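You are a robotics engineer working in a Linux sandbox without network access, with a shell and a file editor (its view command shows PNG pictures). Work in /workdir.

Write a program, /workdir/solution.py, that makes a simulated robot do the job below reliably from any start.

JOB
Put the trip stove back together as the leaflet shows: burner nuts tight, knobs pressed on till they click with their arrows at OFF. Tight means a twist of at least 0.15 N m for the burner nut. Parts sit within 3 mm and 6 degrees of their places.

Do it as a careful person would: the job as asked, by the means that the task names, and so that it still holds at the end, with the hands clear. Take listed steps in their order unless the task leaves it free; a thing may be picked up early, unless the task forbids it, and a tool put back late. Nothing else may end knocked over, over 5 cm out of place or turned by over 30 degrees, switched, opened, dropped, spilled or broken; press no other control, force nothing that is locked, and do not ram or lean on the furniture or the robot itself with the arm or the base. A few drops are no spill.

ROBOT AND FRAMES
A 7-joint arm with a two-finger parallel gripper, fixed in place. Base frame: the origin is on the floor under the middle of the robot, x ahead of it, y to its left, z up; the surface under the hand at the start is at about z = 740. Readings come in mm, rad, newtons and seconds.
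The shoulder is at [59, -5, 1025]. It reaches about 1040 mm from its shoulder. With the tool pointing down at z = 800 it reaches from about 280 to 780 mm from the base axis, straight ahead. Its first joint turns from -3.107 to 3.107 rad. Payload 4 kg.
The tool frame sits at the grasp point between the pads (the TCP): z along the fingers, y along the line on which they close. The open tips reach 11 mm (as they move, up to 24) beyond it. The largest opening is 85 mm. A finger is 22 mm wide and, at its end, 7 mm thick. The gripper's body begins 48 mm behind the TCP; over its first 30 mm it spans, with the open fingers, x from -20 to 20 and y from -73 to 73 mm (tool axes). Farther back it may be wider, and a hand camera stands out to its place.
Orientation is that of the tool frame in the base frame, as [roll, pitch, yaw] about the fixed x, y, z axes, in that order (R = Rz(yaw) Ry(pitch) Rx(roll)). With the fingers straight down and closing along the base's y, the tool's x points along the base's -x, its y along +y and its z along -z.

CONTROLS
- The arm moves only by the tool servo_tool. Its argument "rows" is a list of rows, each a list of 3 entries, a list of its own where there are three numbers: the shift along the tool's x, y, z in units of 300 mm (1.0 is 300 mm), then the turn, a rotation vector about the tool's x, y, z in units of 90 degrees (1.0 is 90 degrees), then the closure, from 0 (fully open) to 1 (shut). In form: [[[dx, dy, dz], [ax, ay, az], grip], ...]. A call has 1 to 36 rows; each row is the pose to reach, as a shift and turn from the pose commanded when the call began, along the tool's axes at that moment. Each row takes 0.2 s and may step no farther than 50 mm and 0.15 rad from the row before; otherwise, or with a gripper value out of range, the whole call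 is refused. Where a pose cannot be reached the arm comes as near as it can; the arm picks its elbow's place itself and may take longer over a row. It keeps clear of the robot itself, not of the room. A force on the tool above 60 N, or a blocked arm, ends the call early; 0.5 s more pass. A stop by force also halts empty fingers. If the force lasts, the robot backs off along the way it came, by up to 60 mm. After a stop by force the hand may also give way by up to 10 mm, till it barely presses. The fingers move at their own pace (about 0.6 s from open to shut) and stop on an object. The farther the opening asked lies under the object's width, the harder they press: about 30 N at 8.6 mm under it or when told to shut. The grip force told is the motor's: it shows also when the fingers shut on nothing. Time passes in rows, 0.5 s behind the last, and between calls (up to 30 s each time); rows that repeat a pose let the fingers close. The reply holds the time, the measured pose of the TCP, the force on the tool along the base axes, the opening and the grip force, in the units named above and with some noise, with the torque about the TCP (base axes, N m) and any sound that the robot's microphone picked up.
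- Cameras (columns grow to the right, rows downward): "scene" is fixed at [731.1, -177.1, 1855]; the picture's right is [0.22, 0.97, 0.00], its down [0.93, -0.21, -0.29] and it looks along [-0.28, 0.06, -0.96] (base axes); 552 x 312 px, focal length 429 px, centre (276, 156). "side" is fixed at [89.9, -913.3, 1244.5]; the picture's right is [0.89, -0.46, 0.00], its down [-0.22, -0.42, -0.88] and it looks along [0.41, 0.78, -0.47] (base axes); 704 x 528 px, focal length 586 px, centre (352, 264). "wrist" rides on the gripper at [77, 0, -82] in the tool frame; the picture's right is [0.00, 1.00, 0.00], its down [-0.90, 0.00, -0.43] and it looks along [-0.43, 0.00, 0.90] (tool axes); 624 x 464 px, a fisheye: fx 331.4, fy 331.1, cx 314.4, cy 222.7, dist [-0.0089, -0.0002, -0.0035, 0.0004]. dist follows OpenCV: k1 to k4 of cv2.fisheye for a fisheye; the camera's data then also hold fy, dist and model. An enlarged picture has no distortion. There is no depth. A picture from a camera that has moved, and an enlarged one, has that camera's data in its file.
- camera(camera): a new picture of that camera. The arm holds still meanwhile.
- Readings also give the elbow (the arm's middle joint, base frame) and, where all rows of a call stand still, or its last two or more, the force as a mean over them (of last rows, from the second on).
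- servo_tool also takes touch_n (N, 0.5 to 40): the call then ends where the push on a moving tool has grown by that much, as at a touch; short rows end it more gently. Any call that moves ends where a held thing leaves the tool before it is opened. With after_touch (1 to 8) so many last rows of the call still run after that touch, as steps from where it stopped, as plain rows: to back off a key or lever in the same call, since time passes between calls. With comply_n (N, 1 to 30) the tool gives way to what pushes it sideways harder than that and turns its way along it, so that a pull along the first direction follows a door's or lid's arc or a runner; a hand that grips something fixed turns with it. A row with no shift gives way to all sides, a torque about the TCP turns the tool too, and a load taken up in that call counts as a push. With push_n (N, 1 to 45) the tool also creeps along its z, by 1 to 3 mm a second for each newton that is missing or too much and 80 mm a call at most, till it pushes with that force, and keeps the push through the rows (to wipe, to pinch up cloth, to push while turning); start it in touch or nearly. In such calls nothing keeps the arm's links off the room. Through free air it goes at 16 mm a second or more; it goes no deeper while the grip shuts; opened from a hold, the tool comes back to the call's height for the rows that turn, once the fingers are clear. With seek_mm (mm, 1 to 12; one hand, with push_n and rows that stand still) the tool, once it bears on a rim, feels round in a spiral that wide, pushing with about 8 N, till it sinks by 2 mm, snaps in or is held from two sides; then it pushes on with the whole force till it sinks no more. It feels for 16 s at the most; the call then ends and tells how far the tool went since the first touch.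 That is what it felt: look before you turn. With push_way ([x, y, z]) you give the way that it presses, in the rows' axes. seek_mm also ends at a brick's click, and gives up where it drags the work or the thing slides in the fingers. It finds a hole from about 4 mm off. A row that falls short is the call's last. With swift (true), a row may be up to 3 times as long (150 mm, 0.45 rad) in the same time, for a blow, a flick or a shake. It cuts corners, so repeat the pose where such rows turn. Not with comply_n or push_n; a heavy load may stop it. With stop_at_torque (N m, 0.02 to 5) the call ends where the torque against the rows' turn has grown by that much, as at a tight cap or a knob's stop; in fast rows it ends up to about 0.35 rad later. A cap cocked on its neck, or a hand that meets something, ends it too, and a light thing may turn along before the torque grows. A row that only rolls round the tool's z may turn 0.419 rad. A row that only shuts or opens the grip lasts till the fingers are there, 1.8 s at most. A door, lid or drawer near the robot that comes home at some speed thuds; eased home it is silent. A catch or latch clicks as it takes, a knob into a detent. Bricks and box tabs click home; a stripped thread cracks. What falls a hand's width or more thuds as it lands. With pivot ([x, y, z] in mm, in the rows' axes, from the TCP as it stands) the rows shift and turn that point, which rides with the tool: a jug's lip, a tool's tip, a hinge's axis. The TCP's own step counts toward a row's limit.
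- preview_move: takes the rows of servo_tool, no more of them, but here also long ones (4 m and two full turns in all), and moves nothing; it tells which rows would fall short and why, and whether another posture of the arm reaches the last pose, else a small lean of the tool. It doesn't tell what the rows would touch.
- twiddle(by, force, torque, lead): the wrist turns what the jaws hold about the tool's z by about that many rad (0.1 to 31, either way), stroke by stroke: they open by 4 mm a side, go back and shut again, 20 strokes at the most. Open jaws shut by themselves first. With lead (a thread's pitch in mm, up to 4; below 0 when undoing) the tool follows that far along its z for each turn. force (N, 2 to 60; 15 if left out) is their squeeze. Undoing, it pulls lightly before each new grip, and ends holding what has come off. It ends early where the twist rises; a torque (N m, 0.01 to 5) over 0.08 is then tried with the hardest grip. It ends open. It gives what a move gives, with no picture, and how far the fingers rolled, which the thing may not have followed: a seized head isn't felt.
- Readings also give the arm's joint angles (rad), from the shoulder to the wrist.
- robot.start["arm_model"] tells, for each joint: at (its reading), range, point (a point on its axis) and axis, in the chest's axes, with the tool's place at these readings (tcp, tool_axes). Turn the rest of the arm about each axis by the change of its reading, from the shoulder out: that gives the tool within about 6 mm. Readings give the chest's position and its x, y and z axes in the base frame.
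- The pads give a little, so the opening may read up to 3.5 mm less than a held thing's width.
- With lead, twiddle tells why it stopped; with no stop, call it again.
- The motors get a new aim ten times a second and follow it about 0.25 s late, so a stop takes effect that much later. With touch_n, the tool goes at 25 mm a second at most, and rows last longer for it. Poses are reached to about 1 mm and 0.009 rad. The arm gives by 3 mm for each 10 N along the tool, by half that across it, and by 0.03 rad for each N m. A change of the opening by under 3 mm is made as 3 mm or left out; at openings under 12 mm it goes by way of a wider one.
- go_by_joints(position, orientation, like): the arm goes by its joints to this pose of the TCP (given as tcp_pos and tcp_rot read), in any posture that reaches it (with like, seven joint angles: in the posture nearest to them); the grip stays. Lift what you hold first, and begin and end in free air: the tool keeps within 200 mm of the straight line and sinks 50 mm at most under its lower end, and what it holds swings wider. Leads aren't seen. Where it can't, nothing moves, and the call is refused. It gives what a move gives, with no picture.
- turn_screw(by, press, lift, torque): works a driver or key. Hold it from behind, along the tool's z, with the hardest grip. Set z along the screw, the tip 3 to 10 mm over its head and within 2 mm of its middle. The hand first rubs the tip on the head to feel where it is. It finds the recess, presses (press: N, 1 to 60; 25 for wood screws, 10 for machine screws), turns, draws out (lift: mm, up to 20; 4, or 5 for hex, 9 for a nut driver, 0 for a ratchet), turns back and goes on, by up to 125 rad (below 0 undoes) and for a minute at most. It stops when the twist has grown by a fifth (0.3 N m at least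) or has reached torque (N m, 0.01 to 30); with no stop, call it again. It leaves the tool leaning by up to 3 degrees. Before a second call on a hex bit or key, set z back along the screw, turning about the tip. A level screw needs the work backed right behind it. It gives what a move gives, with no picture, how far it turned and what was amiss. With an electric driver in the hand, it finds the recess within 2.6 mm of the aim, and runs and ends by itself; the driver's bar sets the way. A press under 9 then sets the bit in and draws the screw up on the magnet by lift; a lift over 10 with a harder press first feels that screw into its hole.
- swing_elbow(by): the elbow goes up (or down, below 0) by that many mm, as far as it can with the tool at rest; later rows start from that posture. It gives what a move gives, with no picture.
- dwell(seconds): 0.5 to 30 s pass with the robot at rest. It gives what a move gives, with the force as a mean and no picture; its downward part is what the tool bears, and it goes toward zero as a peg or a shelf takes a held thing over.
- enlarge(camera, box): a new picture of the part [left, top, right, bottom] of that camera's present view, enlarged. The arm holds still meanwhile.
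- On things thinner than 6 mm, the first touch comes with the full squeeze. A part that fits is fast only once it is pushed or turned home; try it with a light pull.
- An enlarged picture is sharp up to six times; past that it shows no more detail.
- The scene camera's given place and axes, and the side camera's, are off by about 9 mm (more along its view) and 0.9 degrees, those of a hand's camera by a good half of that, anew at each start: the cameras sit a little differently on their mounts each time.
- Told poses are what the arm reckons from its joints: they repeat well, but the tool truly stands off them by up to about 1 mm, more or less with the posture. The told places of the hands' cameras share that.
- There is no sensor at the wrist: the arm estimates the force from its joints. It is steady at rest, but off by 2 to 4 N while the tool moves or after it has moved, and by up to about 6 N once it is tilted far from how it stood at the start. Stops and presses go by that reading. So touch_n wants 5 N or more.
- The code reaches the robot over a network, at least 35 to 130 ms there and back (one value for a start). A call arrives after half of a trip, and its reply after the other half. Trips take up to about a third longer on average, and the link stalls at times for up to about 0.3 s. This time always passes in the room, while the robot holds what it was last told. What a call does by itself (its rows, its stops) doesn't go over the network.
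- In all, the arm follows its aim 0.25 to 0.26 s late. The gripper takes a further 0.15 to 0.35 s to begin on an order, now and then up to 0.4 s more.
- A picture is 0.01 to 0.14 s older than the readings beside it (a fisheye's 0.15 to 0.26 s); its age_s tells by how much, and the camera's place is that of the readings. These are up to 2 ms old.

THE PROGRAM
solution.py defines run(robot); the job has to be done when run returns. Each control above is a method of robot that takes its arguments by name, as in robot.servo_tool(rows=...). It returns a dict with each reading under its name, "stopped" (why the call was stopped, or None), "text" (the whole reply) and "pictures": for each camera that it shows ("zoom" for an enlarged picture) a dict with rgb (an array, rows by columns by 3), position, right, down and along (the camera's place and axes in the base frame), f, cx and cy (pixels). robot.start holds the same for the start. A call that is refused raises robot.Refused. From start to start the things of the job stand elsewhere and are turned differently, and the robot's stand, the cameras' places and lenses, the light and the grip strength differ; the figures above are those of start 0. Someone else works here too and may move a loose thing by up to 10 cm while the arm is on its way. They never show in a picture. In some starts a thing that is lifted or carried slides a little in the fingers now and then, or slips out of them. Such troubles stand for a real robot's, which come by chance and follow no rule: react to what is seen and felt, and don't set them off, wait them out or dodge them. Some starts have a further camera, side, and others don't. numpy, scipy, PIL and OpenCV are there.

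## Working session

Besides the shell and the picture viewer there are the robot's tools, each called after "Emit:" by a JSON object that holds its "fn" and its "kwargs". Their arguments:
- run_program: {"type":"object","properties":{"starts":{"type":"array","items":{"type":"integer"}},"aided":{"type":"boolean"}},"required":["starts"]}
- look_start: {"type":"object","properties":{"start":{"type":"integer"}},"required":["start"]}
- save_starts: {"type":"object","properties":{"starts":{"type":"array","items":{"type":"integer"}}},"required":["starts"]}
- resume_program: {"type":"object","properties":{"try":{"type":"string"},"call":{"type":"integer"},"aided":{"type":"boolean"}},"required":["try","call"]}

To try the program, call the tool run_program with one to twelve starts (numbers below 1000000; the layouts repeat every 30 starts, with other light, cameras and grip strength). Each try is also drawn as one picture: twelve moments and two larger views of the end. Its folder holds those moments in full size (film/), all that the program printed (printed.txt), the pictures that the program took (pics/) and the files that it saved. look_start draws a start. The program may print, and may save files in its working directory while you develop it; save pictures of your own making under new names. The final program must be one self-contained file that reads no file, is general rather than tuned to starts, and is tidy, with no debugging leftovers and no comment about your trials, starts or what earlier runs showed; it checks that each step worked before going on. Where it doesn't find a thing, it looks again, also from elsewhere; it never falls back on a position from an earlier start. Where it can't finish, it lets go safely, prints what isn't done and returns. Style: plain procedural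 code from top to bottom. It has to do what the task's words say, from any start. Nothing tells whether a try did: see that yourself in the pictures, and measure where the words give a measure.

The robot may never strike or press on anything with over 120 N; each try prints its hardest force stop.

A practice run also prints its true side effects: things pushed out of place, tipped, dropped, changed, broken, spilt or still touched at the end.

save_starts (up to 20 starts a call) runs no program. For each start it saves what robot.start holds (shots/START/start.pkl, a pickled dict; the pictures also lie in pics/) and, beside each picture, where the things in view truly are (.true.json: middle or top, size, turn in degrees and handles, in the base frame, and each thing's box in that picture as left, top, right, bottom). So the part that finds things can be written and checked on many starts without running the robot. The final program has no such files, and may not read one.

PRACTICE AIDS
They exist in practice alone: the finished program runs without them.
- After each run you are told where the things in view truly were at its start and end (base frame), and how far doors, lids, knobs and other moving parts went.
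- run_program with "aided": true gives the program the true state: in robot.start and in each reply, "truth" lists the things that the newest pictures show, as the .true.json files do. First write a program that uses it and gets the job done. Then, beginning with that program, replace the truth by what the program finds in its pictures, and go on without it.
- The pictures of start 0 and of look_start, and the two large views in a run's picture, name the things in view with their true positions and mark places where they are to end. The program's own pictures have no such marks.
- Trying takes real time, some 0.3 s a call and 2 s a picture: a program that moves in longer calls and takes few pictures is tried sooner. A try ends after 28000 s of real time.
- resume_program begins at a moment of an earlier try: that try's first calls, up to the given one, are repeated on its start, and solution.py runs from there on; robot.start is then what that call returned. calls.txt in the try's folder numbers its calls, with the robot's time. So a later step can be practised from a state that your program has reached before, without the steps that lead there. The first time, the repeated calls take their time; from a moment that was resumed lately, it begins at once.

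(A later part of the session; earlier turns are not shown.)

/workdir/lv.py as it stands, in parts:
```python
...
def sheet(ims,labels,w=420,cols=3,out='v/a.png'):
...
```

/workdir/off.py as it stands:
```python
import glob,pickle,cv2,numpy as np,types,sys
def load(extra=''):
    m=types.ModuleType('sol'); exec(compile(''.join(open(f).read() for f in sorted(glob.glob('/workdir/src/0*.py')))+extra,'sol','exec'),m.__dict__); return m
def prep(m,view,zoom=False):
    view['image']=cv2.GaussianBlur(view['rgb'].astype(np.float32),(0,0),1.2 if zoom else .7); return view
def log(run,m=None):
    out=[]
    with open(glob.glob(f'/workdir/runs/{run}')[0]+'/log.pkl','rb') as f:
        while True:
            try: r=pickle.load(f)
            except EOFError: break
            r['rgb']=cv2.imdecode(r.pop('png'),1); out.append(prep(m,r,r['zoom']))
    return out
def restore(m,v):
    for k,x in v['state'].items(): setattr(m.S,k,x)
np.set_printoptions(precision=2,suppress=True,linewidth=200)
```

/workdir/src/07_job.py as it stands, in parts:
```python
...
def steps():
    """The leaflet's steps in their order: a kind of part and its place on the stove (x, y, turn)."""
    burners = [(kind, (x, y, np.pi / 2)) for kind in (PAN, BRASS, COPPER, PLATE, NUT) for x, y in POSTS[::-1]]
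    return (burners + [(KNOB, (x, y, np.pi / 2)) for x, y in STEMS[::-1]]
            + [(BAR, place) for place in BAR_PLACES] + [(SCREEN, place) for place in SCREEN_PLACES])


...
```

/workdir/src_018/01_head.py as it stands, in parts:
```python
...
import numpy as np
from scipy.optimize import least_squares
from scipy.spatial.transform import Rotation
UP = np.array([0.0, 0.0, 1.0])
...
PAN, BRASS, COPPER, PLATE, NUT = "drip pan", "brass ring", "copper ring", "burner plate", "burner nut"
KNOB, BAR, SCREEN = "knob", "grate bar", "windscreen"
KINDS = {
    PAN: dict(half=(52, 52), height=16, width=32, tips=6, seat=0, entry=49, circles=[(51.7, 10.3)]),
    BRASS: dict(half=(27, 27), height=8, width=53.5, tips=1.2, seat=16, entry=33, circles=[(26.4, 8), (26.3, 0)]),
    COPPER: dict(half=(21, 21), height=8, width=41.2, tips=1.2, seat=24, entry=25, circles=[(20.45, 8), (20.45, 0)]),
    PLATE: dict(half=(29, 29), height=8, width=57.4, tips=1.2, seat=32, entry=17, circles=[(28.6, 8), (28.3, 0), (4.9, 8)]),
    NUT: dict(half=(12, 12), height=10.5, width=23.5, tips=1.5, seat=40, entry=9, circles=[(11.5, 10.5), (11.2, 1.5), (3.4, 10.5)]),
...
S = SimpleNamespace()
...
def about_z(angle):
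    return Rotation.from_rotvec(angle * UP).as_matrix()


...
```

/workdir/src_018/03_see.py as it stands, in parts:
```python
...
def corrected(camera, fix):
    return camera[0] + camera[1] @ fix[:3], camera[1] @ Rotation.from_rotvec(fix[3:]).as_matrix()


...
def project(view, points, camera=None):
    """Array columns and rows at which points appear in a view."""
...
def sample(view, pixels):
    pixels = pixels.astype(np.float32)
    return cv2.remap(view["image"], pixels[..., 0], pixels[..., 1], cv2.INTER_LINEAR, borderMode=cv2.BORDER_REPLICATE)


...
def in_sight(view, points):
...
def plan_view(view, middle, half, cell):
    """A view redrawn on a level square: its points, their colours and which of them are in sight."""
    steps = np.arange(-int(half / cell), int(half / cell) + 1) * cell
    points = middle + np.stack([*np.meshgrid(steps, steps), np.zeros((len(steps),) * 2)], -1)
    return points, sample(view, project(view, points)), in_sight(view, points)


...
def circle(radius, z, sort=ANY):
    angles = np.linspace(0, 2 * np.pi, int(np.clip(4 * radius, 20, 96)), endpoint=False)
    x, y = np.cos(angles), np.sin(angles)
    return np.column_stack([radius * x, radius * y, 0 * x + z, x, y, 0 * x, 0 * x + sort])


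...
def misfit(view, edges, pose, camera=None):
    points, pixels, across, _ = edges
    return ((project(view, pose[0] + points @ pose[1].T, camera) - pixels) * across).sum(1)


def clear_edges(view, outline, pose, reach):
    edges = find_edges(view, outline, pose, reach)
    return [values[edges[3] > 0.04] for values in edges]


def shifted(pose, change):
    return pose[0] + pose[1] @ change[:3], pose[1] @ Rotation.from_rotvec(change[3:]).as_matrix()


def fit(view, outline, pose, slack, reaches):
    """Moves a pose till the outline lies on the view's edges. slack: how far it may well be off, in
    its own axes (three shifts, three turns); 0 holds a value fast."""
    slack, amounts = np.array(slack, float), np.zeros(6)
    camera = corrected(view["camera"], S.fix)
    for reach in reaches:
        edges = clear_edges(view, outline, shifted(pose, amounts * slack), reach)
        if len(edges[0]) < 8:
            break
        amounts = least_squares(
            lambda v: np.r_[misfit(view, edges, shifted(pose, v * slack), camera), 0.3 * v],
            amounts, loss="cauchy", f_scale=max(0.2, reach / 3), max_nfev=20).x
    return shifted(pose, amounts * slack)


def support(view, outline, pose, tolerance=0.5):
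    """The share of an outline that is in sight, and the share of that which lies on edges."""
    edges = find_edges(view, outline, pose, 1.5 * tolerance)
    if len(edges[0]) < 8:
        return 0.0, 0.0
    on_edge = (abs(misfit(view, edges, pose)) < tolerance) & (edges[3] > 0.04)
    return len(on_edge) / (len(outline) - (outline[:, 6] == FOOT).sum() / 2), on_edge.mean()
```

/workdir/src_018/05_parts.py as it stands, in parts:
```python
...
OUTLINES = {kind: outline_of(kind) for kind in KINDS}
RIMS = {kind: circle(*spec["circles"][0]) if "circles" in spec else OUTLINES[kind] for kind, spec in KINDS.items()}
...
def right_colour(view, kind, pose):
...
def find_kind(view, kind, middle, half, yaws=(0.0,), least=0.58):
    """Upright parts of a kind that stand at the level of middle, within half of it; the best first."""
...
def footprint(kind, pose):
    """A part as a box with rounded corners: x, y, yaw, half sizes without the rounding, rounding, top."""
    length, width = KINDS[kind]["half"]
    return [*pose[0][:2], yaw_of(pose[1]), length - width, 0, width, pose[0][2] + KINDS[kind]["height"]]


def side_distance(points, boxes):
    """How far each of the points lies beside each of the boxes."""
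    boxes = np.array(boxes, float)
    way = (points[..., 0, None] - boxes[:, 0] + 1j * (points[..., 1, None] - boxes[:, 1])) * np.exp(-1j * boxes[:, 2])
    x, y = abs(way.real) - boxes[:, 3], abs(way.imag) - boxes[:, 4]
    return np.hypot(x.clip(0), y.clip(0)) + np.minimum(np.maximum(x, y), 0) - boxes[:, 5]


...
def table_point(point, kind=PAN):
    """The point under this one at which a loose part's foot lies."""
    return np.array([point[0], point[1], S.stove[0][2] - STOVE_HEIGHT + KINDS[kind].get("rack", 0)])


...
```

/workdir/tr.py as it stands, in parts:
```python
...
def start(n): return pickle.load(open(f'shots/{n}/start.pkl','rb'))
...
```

View /workdir/v/a.png

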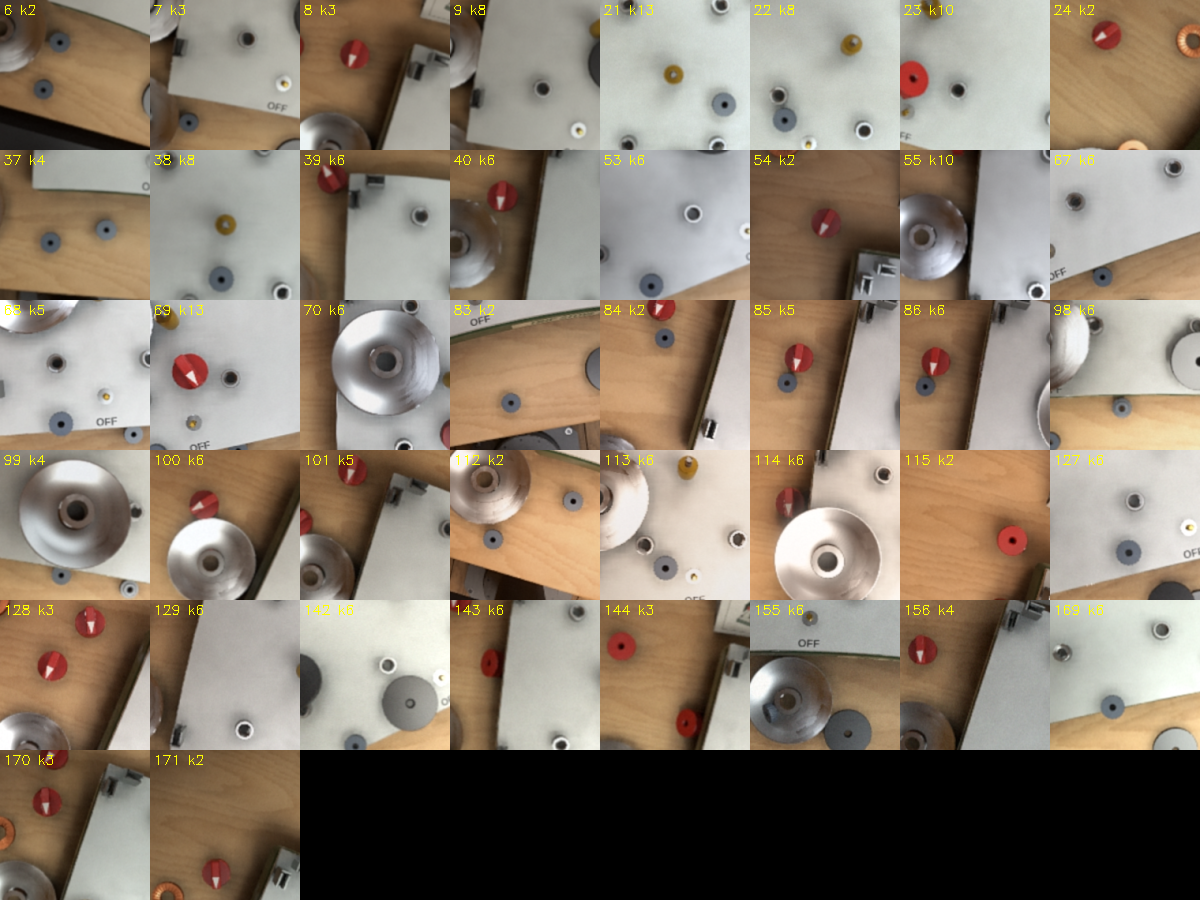

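```bash
cd /workdir
python3 - <<'E'
import off,cv2,numpy as np,pickle,glob
M=off.load()
v=[v for v in off.log('020_start6') if v['tag']=='look_round'][0]; off.restore(M,v)
v['image']=v['rgb'].astype(np.float32)
p,c,s=M.plan_view(v,np.array([515,-65,800.]),90,0.25)
im=c.astype(np.uint8)
for k in range(0,721,40): im[k,::4]=255; im[::4,k]=255
cv2.imwrite('v/a.png',im[...,::-1]); print(v['camera'][0])
st=pickle.load(open(glob.glob('shots/*/start.pkl')[0],'rb')); print(st['arm_model']['range'])
E
```

```text
[ 511.2  -57.5 1100.4]
[[-3.05433, 3.05433], [-2.19911, 2.19911], [-3.05433, 3.05433], [0.03491, 2.53073], [-3.05433, 3.05433], [-2.04204, 2.04204], [-3.05433, 3.05433]]
```

View /workdir/v/a.png

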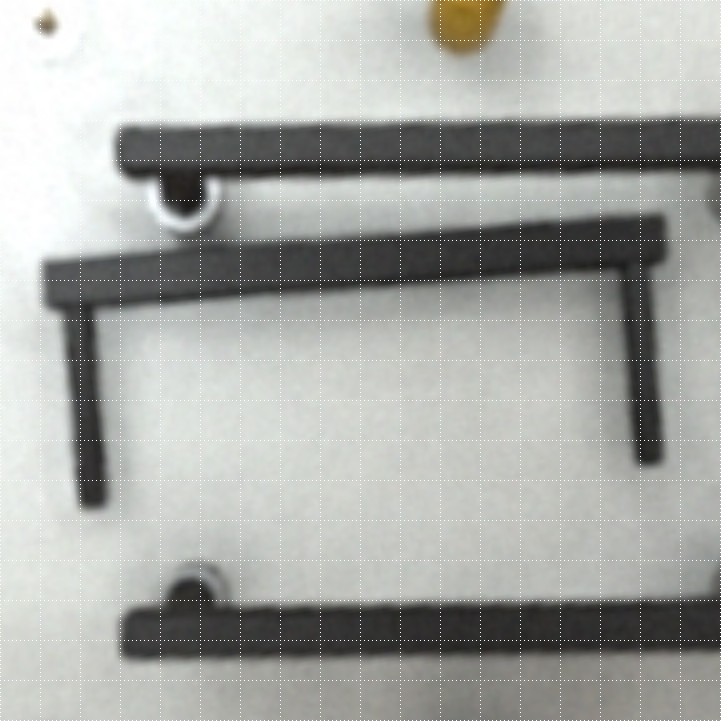

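```bash
cd /workdir && python3 - <<'E'
p='src/03_see.py'; s=open(p).read()
old=s[s.index('def fit(view'):s.index('def support(')]
new='''def fit(views, outline, pose, slack, reaches):
    """Moves a pose till the outline lies on the edges of the views. slack: how far it may well be off,
    in its own axes (three shifts, three turns); 0 holds a value fast."""
    slack, amounts = np.array(slack, float), np.zeros(6)
    cameras = [corrected(view["camera"], S.fix) for view in views]

    def errors(values, found):
        moved = shifted(pose, values * slack)
        return np.concatenate([misfit(*case, moved, camera) for *case, camera in zip(views, found, cameras)] + [0.3 * values])

    for reach in reaches:
        found = [clear_edges(view, outline, shifted(pose, amounts * slack), reach) for view in views]
        if sum(len(edges[0]) for edges in found) < 8:
            break
        amounts = least_squares(errors, amounts, args=(found,), loss="cauchy", f_scale=max(0.2, reach / 3), max_nfev=20).x
    return shifted(pose, amounts * slack)


'''
s=s.replace(old,new); open(p,'w').write(s)
import re,glob
for p in glob.glob('src/0[4-7]*.py'):
    s=open(p).read(); t=re.sub(r'(?<![_a-z])fit\(view,','fit([view],',s); open(p,'w').write(t)
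E
grep -n "[^_s]fit(" src/0*.py | cut -c1-90
cat > src/05b_strays.py <<'E'


# ---------------------------------------------------------------- finding a part that has fallen

def middle_of(kind, pose):
    return pose[0] + pose[1][:, 2] * KINDS[kind]["height"] / 2


def is_known(kind, pose):
    """Whether a pose is, near enough, that of a part which is on the lists."""
    return any(np.linalg.norm(middle_of(kind, pose) - middle_of(part["kind"], part["pose"])) < 9
               for part in S.loose + S.mounted if part["kind"] == kind)


def find_round_stray(kind, views, point, half):
    """The pose of a round part that may lie tilted, on the stove or on another part."""
    seeds = []
    for view in views:
        for level in (0, 12, 55, 67, 79, 91):
            seeds += find_kind(view, kind, table_point(point) + level * UP, half, least=0.33)[:4]
    best = 0.5, None
    for seed in sorted((seed for seed in seeds if not is_known(kind, seed["pose"])), key=lambda seed: -seed["score"])[:14]:
        for tilt in ((0, 0), (0.25, 0), (-0.25, 0), (0, 0.25), (0, -0.25)):
            pose = fit(views, OUTLINES[kind], shifted(seed["pose"], np.r_[0, 0, 0, tilt, 0.0]), (5, 5, 12, 0.2, 0.2, 0), (5, 2.5, 1.2))
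            shares, goods = np.transpose([support(view, OUTLINES[kind], pose, 0.7) for view in views])
            score = shares @ goods / max(shares.sum(), 1.5) - 0.1 * np.linalg.norm(pose[1][:2, 2])
            if score > best[0] and not is_known(kind, pose) and right_colour(views[shares.argmax()], kind, pose):
                best = score, pose
    return best


def paint_volume(kind, views, corner, counts, cell):
    """For each cell of a block of space, how deep it lies in the patches of a kind's colour in all views."""
    points = corner + cell * np.stack(np.meshgrid(*map(np.arange, counts), indexing="ij"), -1).reshape(-1, counts[2], 3)
    depths = []
    for view in views:
        red, green, blue = np.moveaxis((view["image"] + 6) / S.white, -1, 0)
        paint = (red < 0.9 * green if kind == SCREEN else (blue > 0.85 * red) & (red > 0.85 * green) & (green < 0.55)).astype(np.uint8)
        depth = cv2.distanceTransform(paint, cv2.DIST_L2, 5) - cv2.distanceTransform(1 - paint, cv2.DIST_L2, 5)
        depth = sample(dict(image=depth), project(view, points)) * np.linalg.norm(points - view["camera"][0], axis=-1) / view["f"]
        depths.append(np.where(in_sight(view, points), depth.clip(-12, 5), np.nan))
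    seen = np.isfinite(depths).sum(0)
    return np.where(seen > 1, np.nansum(depths, 0) / np.maximum(seen, 1), -4).reshape(counts), points.reshape(*counts, 3)


def find_stray_bar(views, point, half):
    """The pose of a bar that may lie anyhow: many guesses, each bettered by small random steps."""
    cell, corner = 3.0, table_point(point) - [half + 80, half + 80, 3]
    volume, points = paint_volume(BAR, views, corner, (int((half + 80) / 1.5),) * 2 + (50,), cell)
    known = [footprint(part["kind"], part["pose"]) for part in S.loose + S.mounted if part["kind"] in (BAR, PLATE)]
    dark = np.argwhere(volume > -4)
    for box in known:
        places = points[tuple(dark.T)]
        volume[tuple(dark[(side_distance(places, [box])[:, 0] < 4) & (abs(places[:, 2] - box[6] + 6) < 26)].T)] = -4
    rail = np.array([[x, 0, 0] for x in np.linspace(-74, 74, 13)])
    shape = np.vstack([rail, [[x, 0, -z] for x in (-70, 70) for z in np.linspace(12, 54, 6)]])

    def scores(guesses, model):
        axes = Rotation.from_euler("xyz", guesses[:, 3:]).as_matrix()
        places = (guesses[:, None, :3] + model @ axes.transpose(0, 2, 1) - corner) / cell
        return map_coordinates(volume, np.moveaxis(places, -1, 0), order=1, cval=-12).mean(1)

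    seeds, random = points[volume > 1.5], np.random.default_rng(0)
    if not len(seeds):
        return 0, None
    guesses = np.hstack([random.choice(seeds, 150000), random.uniform([0, -0.7, 0], [0, 0.7, np.pi], (150000, 3))])
    guesses = np.repeat(guesses[np.argsort(-scores(guesses, rail))[:250]], 12, 0)
    guesses[:, 3] = random.uniform(-np.pi, np.pi, len(guesses))
    for size in np.geomspace(7, 0.2, 120):
        tries = guesses + size * random.normal(size=guesses.shape) * (random.random(guesses.shape) < 0.4) * [1, 1, 1, 0.04, 0.015, 0.015]
        old, new = scores(guesses, shape), scores(tries, shape)
        guesses = np.where((new > old)[:, None], tries, guesses)[np.argsort(-np.maximum(old, new))[:int(len(old) * 0.98)]]
    axes = Rotation.from_euler("xyz", guesses[0, 3:]).as_matrix()
    return max(old.max(), new.max()), (guesses[0, :3] - 57 * axes[:, 2], axes)
E
sed -i 's/^from scipy.optimize import least_squares/from scipy.ndimage import map_coordinates\nfrom scipy.optimize import least_squares/' src/01_head.py
cat > x26.py <<'E'
import os
os.environ['OMP_NUM_THREADS']=os.environ['OPENBLAS_NUM_THREADS']='1'
import drops,off,lv,sys,numpy as np,cv2,time
from multiprocessing import Pool
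cv2.setNumThreads(1)
M=drops.M; D=drops.load()
def one(i):
    d=D[i]; V=d['views']; off.restore(M,V[0]); kind=d['kind']
    M.S.loose=list(M.S.loose)
    prev=[e for e in D[:i] if e['run']==d['run'] and e['kind']==kind and e['truth']]
    for e in prev: M.S.loose.append(dict(kind=kind,pose=(np.array(e['truth']['centre'])-M.UP*M.KINDS[kind]['height']/2,M.about_z(np.radians(e['truth']['yaw'])))))
    t=time.time()
    if kind==M.BAR: sc,pose=M.find_stray_bar(V,d['point'],150)
    elif kind==M.SCREEN: sc,pose=M.find_stray_screen(V,d['point'],150)
    else: sc,pose=M.find_round_stray(kind,V,d['point'],200)
    t=time.time()-t
    v=V[0]; big='rack' in M.KINDS[kind]
    c=M.middle_of(kind,pose) if pose else M.table_point(d['point'])
    u=M.project(v,c); h=125 if big else 50 if kind!=M.PAN else 80; z=200/(2*h)
    im=cv2.resize(cv2.getRectSubPix(v['rgb'],(2*h,2*h),tuple(map(float,u))),(200,200))
    txt='%d none'%i
    if pose:
        pts=np.array([[x,0,57] for x in range(-78,79,13)]+[[x,0,k] for x in(-70,70) for k in range(0,50,12)]) if kind==M.BAR else np.array([[x,0,k] for x in range(-90,91,10) for k in (0,105)]+[[x,0,k] for x in(-90,90) for k in range(0,105,21)]) if big else M.RIMS[kind][::3,:3]
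        for q in M.project(v,pose[0]+pts@pose[1].T): cv2.circle(im,tuple(int(a) for a in (q-u)*z+100),1,(0,255,255),-1)
        tilt=np.degrees(np.arccos(pose[1][2,2]))
        txt='%d %.2f t%.0f z%.0f'%(i,sc,tilt,c[2]-740)
        if d['truth']: txt+=' | t%d %s'%(d['truth']['tilt'],np.round(c-d['truth']['centre']).astype(int))
    return im,txt,t
idx=[i for i,d in enumerate(D) if any(a in d['kind'] for a in sys.argv[1:])]
with Pool(os.cpu_count()) as p: R=p.map(one,idx,1)
print('; '.join(r[1] for r in R)); print('time',np.mean([r[2] for r in R]))
lv.sheet([r[0] for r in R],[r[1].split('|')[0] for r in R],w=200 if len(R)<=24 else 140,cols=6 if len(R)<=24 else 9)
E
nproc; time python3 x26.py bar
```

```text
src/03_see.py:184:def fit(views, outline, pose, slack, reaches):
src/04_stove.py:17:    pose = fit([view], STOVE_OUTLINE, best[1], (20, 20, 10, 0.02, 0.02,
src/04_stove.py:49:    seen = [fit([view], STOVE_OUTLINE, rough, (10, 10, 10, 0.02, 0.02, 
src/04_stove.py:104:    S.stove = fit([view], open_outline(view, held), S.stove, (5, 5, 0,
src/05_parts.py:49:    return fit([view], KNOB_OUTLINE, (pose[0], axes), (1, 1, 0, 0, 0, 0
src/05_parts.py:68:            part["pose"] = fit([view], OUTLINES[kind], pose, slack, (2.
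src/07_job.py:87:    poses = [fit([view], outline, shifted(pose, np.r_[start, 0, 0, 0.0]),
src/07_job.py:294:    pose = arrow_pose(view, fit([view], OUTLINES[KNOB], place, (1, 1, 2,
2
13 2.75 t111 z12 | t106 [ 1  2 -1]; 14 3.21 t109 z12 | t102 [ 2  1 -2]; 28 0.75 t87 z95 | t0 [-68 157  56]; 29 0.35 t54 z97 | t7 [-89 175  57]; 44 3.11 t100 z13 | t98 [ 0  0 -1]; 45 3.64 t168 z28 | t100 [ 0 56  1]; 59 0.85 t1 z47 | t0 [ 0 -1  8]; 60 1.51 t100 z21 | t87 [-2  1 -2]; 74 3.40 t88 z36 | t87 [ 0  0 -1]; 75 2.92 t90 z36 | t180 [-13  57   5]; 90 1.21 t3 z43 | t0 [-1 -2  4]; 91 0.83 t84 z55 | t8 [-39 163  15]; 104 1.29 t87 z94 | t8 [-106  172   54]; 105 3.53 t90 z60 | t90 [0 0 0]; 118 2.32 t96 z46 | t95 [0 0 0]; 119 2.35 t94 z37 | t90 [0 1 1]; 133 1.42 t2 z46 | t6 [0 3 6]; 134 1.45 t1 z44 | t8 [1 4 4]; 148 1.57 t153 z73 | t10 [ 69 192  41]; 149 2.11 t18 z38 | t180 [22 31  7]; 160 2.92 t78 z8 | t80 [ 1  0 -1]; 161 2.63 t100 z10 | t90 [ 0 -1 -3]; 175 1.63 t88 z3 | t90 [ 0  2 -2]; 176 2.01 t90 z13 | t90 [1 1 0]
time 2.347615897655487
real	0m32.408s
user	0m54.046s
sys	0m5.243s
```

```bash
cd /workdir && ls && wc -l src/*.py
```

```text
cal1.py
cases.pkl
cases2.pkl
cl.py
drops.pkl
drops.py
e1.py
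e2.py
e3.py
e4.py
e5.py
e6.py
e7.py
ef.py
lib0.py
lib1.py
lm.py
lv.py
m1.py
m2.py
m3.py
m4.py
mock.py
mont.py
off.py
ov.py
pics
runs
shots
showtrue.py
solution.py
src
src_016
src_018
start0
summ.py
tc.py
tr.py
v
x0.npy
x1.py
x10.py
x11.py
x2.py
x20.py
x21.py
x22.py
x23.py
x24.py
x25.py
x26.py
x3.py
x4.py
x5.py
x6.py
x7.py
x8.py
x9.py
   85 src/01_head.py
  125 src/02_arm.py
  208 src/03_see.py
  129 src/04_stove.py
  153 src/05_parts.py
   74 src/05b_strays.py
  167 src/06_plan.py
  396 src/07_job.py
   40 src/dev.py
    9 src/t1.py
    6 src/t2.py
    4 src/t3.py
   10 src/t4.py
   52 src/t5.py
 1458 total
```

```bash
cd /workdir && cat src/01_head.py src/02_arm.py
```

```text
"""Puts the two-burner trip stove back together, step by step as its leaflet shows.

Lengths are in mm and angles in rad. A pose is a pair (position, 3x3 axes) in the base frame.
The stove's frame has its origin in the middle of the white top, x to the right and y to the back.
A part's frame has its origin in the middle of its foot and z up; its x runs along a bar or a
screen, and against the arrow of a knob.
"""
from types import SimpleNamespace

import cv2
import numpy as np
from scipy.ndimage import map_coordinates
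from scipy.optimize import least_squares
from scipy.spatial.transform import Rotation

UP = np.array([0.0, 0.0, 1.0])
FLIP = np.diag([1.0, -1.0, -1.0])

# The robot.
FULL_OPENING = 85.2
WRIST_LENGTH = 309.5
WRIST_RANGE = (254.0, 725.0)
HEADING_RANGE = 2.55
HOME_JOINTS = [0.0, 0.3, 0.0, 1.6, 0.0, 1.2, 0.0]

# The stove.
TABLE_Z = 740.0
STOVE_HEIGHT = 55.0
POSTS = [(-95, 15), (95, 15)]
STUD_TIP = 49.0
STEMS = [(-95, -90), (95, -90)]
SOCKETS = [(x, y) for x in (-140, -50, 50, 140) for y in (-55, 85)]
BAR_PLACES = [(x, 15, np.pi / 2) for x in (-140, -50, 50, 140)]
SCREEN_PLACES = [(-200.5, 10.4, np.pi / 2), (-98, 112.4, 0), (98, 112.4, 0), (200.5, 10.4, np.pi / 2)]

# Points round the stove to look down on (x, y, z), from how far, and how far round them to search.
FIRST_SURVEY = [(345, 40, 60, 260, 170), (340, -140, 15, 260, 170), (20, -190, -55, 330, 290),
                (-380, -140, -55, 350, 290), (-400, 140, -55, 350, 290)]
SECOND_SURVEY = [(-290, 230, -55, 300, 260), (-500, 0, -55, 300, 260), (-220, -200, -55, 300, 260),
                 (150, -200, -55, 300, 260), (400, -80, 15, 300, 260), (380, 120, 60, 260, 220)]

# The parts. half: half length and half width; width: what the jaws read on it; tips: how high over
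# its foot the fingertips hold it; seat: its foot over the stove's top; entry: how far over that it
# meets its post, stem or socket; circles: radius and height of its rim, foot and hole; rack: its
# foot over the table.
PAN, BRASS, COPPER, PLATE, NUT = "drip pan", "brass ring", "copper ring", "burner plate", "burner nut"
KNOB, BAR, SCREEN = "knob", "grate bar", "windscreen"
KINDS = {
    PAN: dict(half=(52, 52), height=16, width=32, tips=6, seat=0, entry=49, circles=[(51.7, 10.3)]),
    BRASS: dict(half=(27, 27), height=8, width=53.5, tips=1.2, seat=16, entry=33, circles=[(26.4, 8), (26.3, 0)]),
    COPPER: dict(half=(21, 21), height=8, width=41.2, tips=1.2, seat=24, entry=25, circles=[(20.45, 8), (20.45, 0)]),
    PLATE: dict(half=(29, 29), height=8, width=57.4, tips=1.2, seat=32, entry=17, circles=[(28.6, 8), (28.3, 0), (4.9, 8)]),
    NUT: dict(half=(12, 12), height=10.5, width=23.5, tips=1.5, seat=40, entry=9, circles=[(11.5, 10.5), (11.2, 1.5), (3.4, 10.5)]),
    KNOB: dict(half=(17, 17), height=24.5, width=33.6, tips=1.5, seat=1.5, entry=12, circles=[(16.9, 11.5), (16.9, 0)]),
    BAR: dict(half=(78, 5), height=63, width=10, tips=41, seat=0, entry=12, rack=8, rounding=2),
    SCREEN: dict(half=(90, 3), height=108, width=3.5, tips=61, seat=0, entry=24, rack=8, rounding=3),
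}

# What the program knows at the moment: the last reading, the pose and grip last asked for, the
# camera's correction, the stove's pose, the loose parts in sight and the parts that are mounted.
S = SimpleNamespace()


class GiveUp(Exception):
    """A step that cannot be finished."""


def about_z(angle):
    return Rotation.from_rotvec(angle * UP).as_matrix()


def wrap(angle):
    return (angle + np.pi) % (2 * np.pi) - np.pi


def yaw_of(axes):
    return np.arctan2(axes[1, 0] - axes[0, 1], axes[0, 0] + axes[1, 1])


def on_stove(x, y, z=0.0):
    return S.stove[0] + S.stove[1] @ np.array([x, y, z], float)


def back_heading():
    return yaw_of(S.stove[1]) + np.pi / 2


# ---------------------------------------------------------------- the arm

def tool_pose():
    return np.array(S.now["tcp_pos"], float), Rotation.from_euler("xyz", S.now["tcp_rot"]).as_matrix()


def attitude(heading, lean=0.0):
    """Fingers down, the camera towards heading, the wrist leaning over the camera by lean."""
    return about_z(heading) @ Rotation.from_rotvec([0, lean, 0]).as_matrix() @ FLIP


def tip_length(opening):
    return np.interp(opening, [0, 17, 30.5, 42.5, 55, 68.5, 85.2], [23.6, 24, 23.4, 22.1, 19.6, 16.6, 10.7])


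def bearing(point):
    return np.arctan2(point[1] - S.shoulder[1], point[0] - S.shoulder[0])


def wrist_of(pose):
    return pose[0] - WRIST_LENGTH * pose[1][:, 2]


def reach_fault(pose):
    """How far, roughly in mm, a pose lies outside of what the arm reaches with ease."""
    wrist = wrist_of(pose)
    span = wrist - S.shoulder
    roll = abs(wrap(yaw_of(pose[1] @ FLIP) - bearing(wrist)))
    distance = np.linalg.norm(span)
    return max(0, WRIST_RANGE[0] - distance, distance - WRIST_RANGE[1], 170 - np.hypot(*span[:2]),
               200 * (roll - HEADING_RANGE))


def between(start, end, step=42.0):
    """Poses from start to end. The hand turns the way that its last joint has room for."""
    first, last = yaw_of(start[1] @ FLIP), yaw_of(end[1] @ FLIP)
    tilts = [Rotation.from_matrix(about_z(-h) @ pose[1] @ FLIP).as_rotvec() for h, pose in ((first, start), (last, end))]
    turn = wrap(last - first)
    if abs(turn) > 0.6:
        bearings = bearing(wrist_of(start)), bearing(wrist_of(end))
        roll = S.now["joint angles"][6] if start is S.aim else 0.0
        turn = bearings[1] + wrap(last - bearings[1]) - (bearings[0] + roll + wrap(first - bearings[0] - roll))
    angle = np.hypot(turn, np.linalg.norm(tilts[1] - tilts[0]))
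    count = int(max(1, np.ceil(np.linalg.norm(end[0] - start[0]) / step), np.ceil(angle / 0.135)))
    return [(start[0] + t * (end[0] - start[0]),
             about_z(first + t * turn) @ Rotation.from_rotvec(tilts[0] + t * (tilts[1] - tilts[0])).as_matrix() @ FLIP)
            for t in np.arange(1, count + 1) / count]


def follow(poses, **options):
    """Sends the poses as rows. True if the tool got to the last one."""
    for first in range(0, len(poses), 36):
        batch = poses[first:first + 36]
        origin, axes = S.aim
        rows = [[list((p - origin) @ axes / 300), list(Rotation.from_matrix(axes.T @ a).as_rotvec() / (np.pi / 2)),
                 S.closure] for p, a in batch]
        S.now = S.robot.servo_tool(rows=rows, **options)
        S.aim = tool_pose() if S.now["stopped"] else batch[-1]
        if S.now["stopped"]:
            return False
    return True


def pause():
    follow([S.aim] * 2)


def catch_up():
    """At rest in free air: takes over the tool's place if it is not where the aim was reckoned to be."""
    astray = np.linalg.norm(tool_pose()[0] - S.aim[0]) > 3
    if astray:
        S.aim = tool_pose()[0], S.aim[1]
    return astray


def move(position, axes=None, step=42.0, **options):
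    return follow(between(S.aim, (np.array(position, float), S.aim[1] if axes is None else axes), step), **options)


def rise(height, **options):
    return move(S.aim[0] + height * UP, **options)


def lower_to(height, touch):
    """Goes straight down till the TCP is at a height or something is touched. Gives how far over it it ends."""
    position, axes = S.aim
    if not move([*position[:2], height], step=4, touch_n=touch) and "line" in S.now["stopped"]:
        S.aim = np.array([*position[:2], tool_pose()[0][2]]), axes
    return tool_pose()[0][2] - height


def settle(position, axes, point=(0, 0, 0)):
    """Moves to a pose in free air and takes out what is left of the error at a point of the tool's frame."""
    arrived = move(position, axes)
    for _ in range(4):
        here = tool_pose()
        turn = Rotation.from_matrix(axes @ here[1].T).as_rotvec()
        mend = Rotation.from_rotvec(0.7 * turn * (abs(turn) > 0.007) * np.any(point)).as_matrix()
        error = position + axes @ point - here[0] - mend @ here[1] @ point
        if not arrived or np.hypot(*error[:2]) < 0.45 and abs(error[2]) < 1.5 and np.allclose(mend, np.eye(3)):
            break
        arrived = move(S.aim[0] + 0.7 * error, mend @ S.aim[1])
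    if arrived:
        S.aim = np.array(position, float), S.aim[1]


def jaws(opening):
    S.closure = float(np.clip(1 - opening / FULL_OPENING, 0, 1))
    follow([S.aim])


def go_home(heading):
    """Brings the arm into its elbow-up posture, high over the table."""
    rise(max(0.0, 1090 - S.aim[0][2]))
    position = about_z(heading) @ [370, 0, 1100] + S.shoulder * [1, 1, 0]
    axes = attitude(heading, -0.25)
    try:
        S.now = S.robot.go_by_joints(position=list(position), like=[heading] + HOME_JOINTS[1:],
                                     orientation=list(Rotation.from_matrix(axes).as_euler("xyz")))
        S.aim = tool_pose()
    except S.robot.Refused:
        move(position, axes)
    pause()
```

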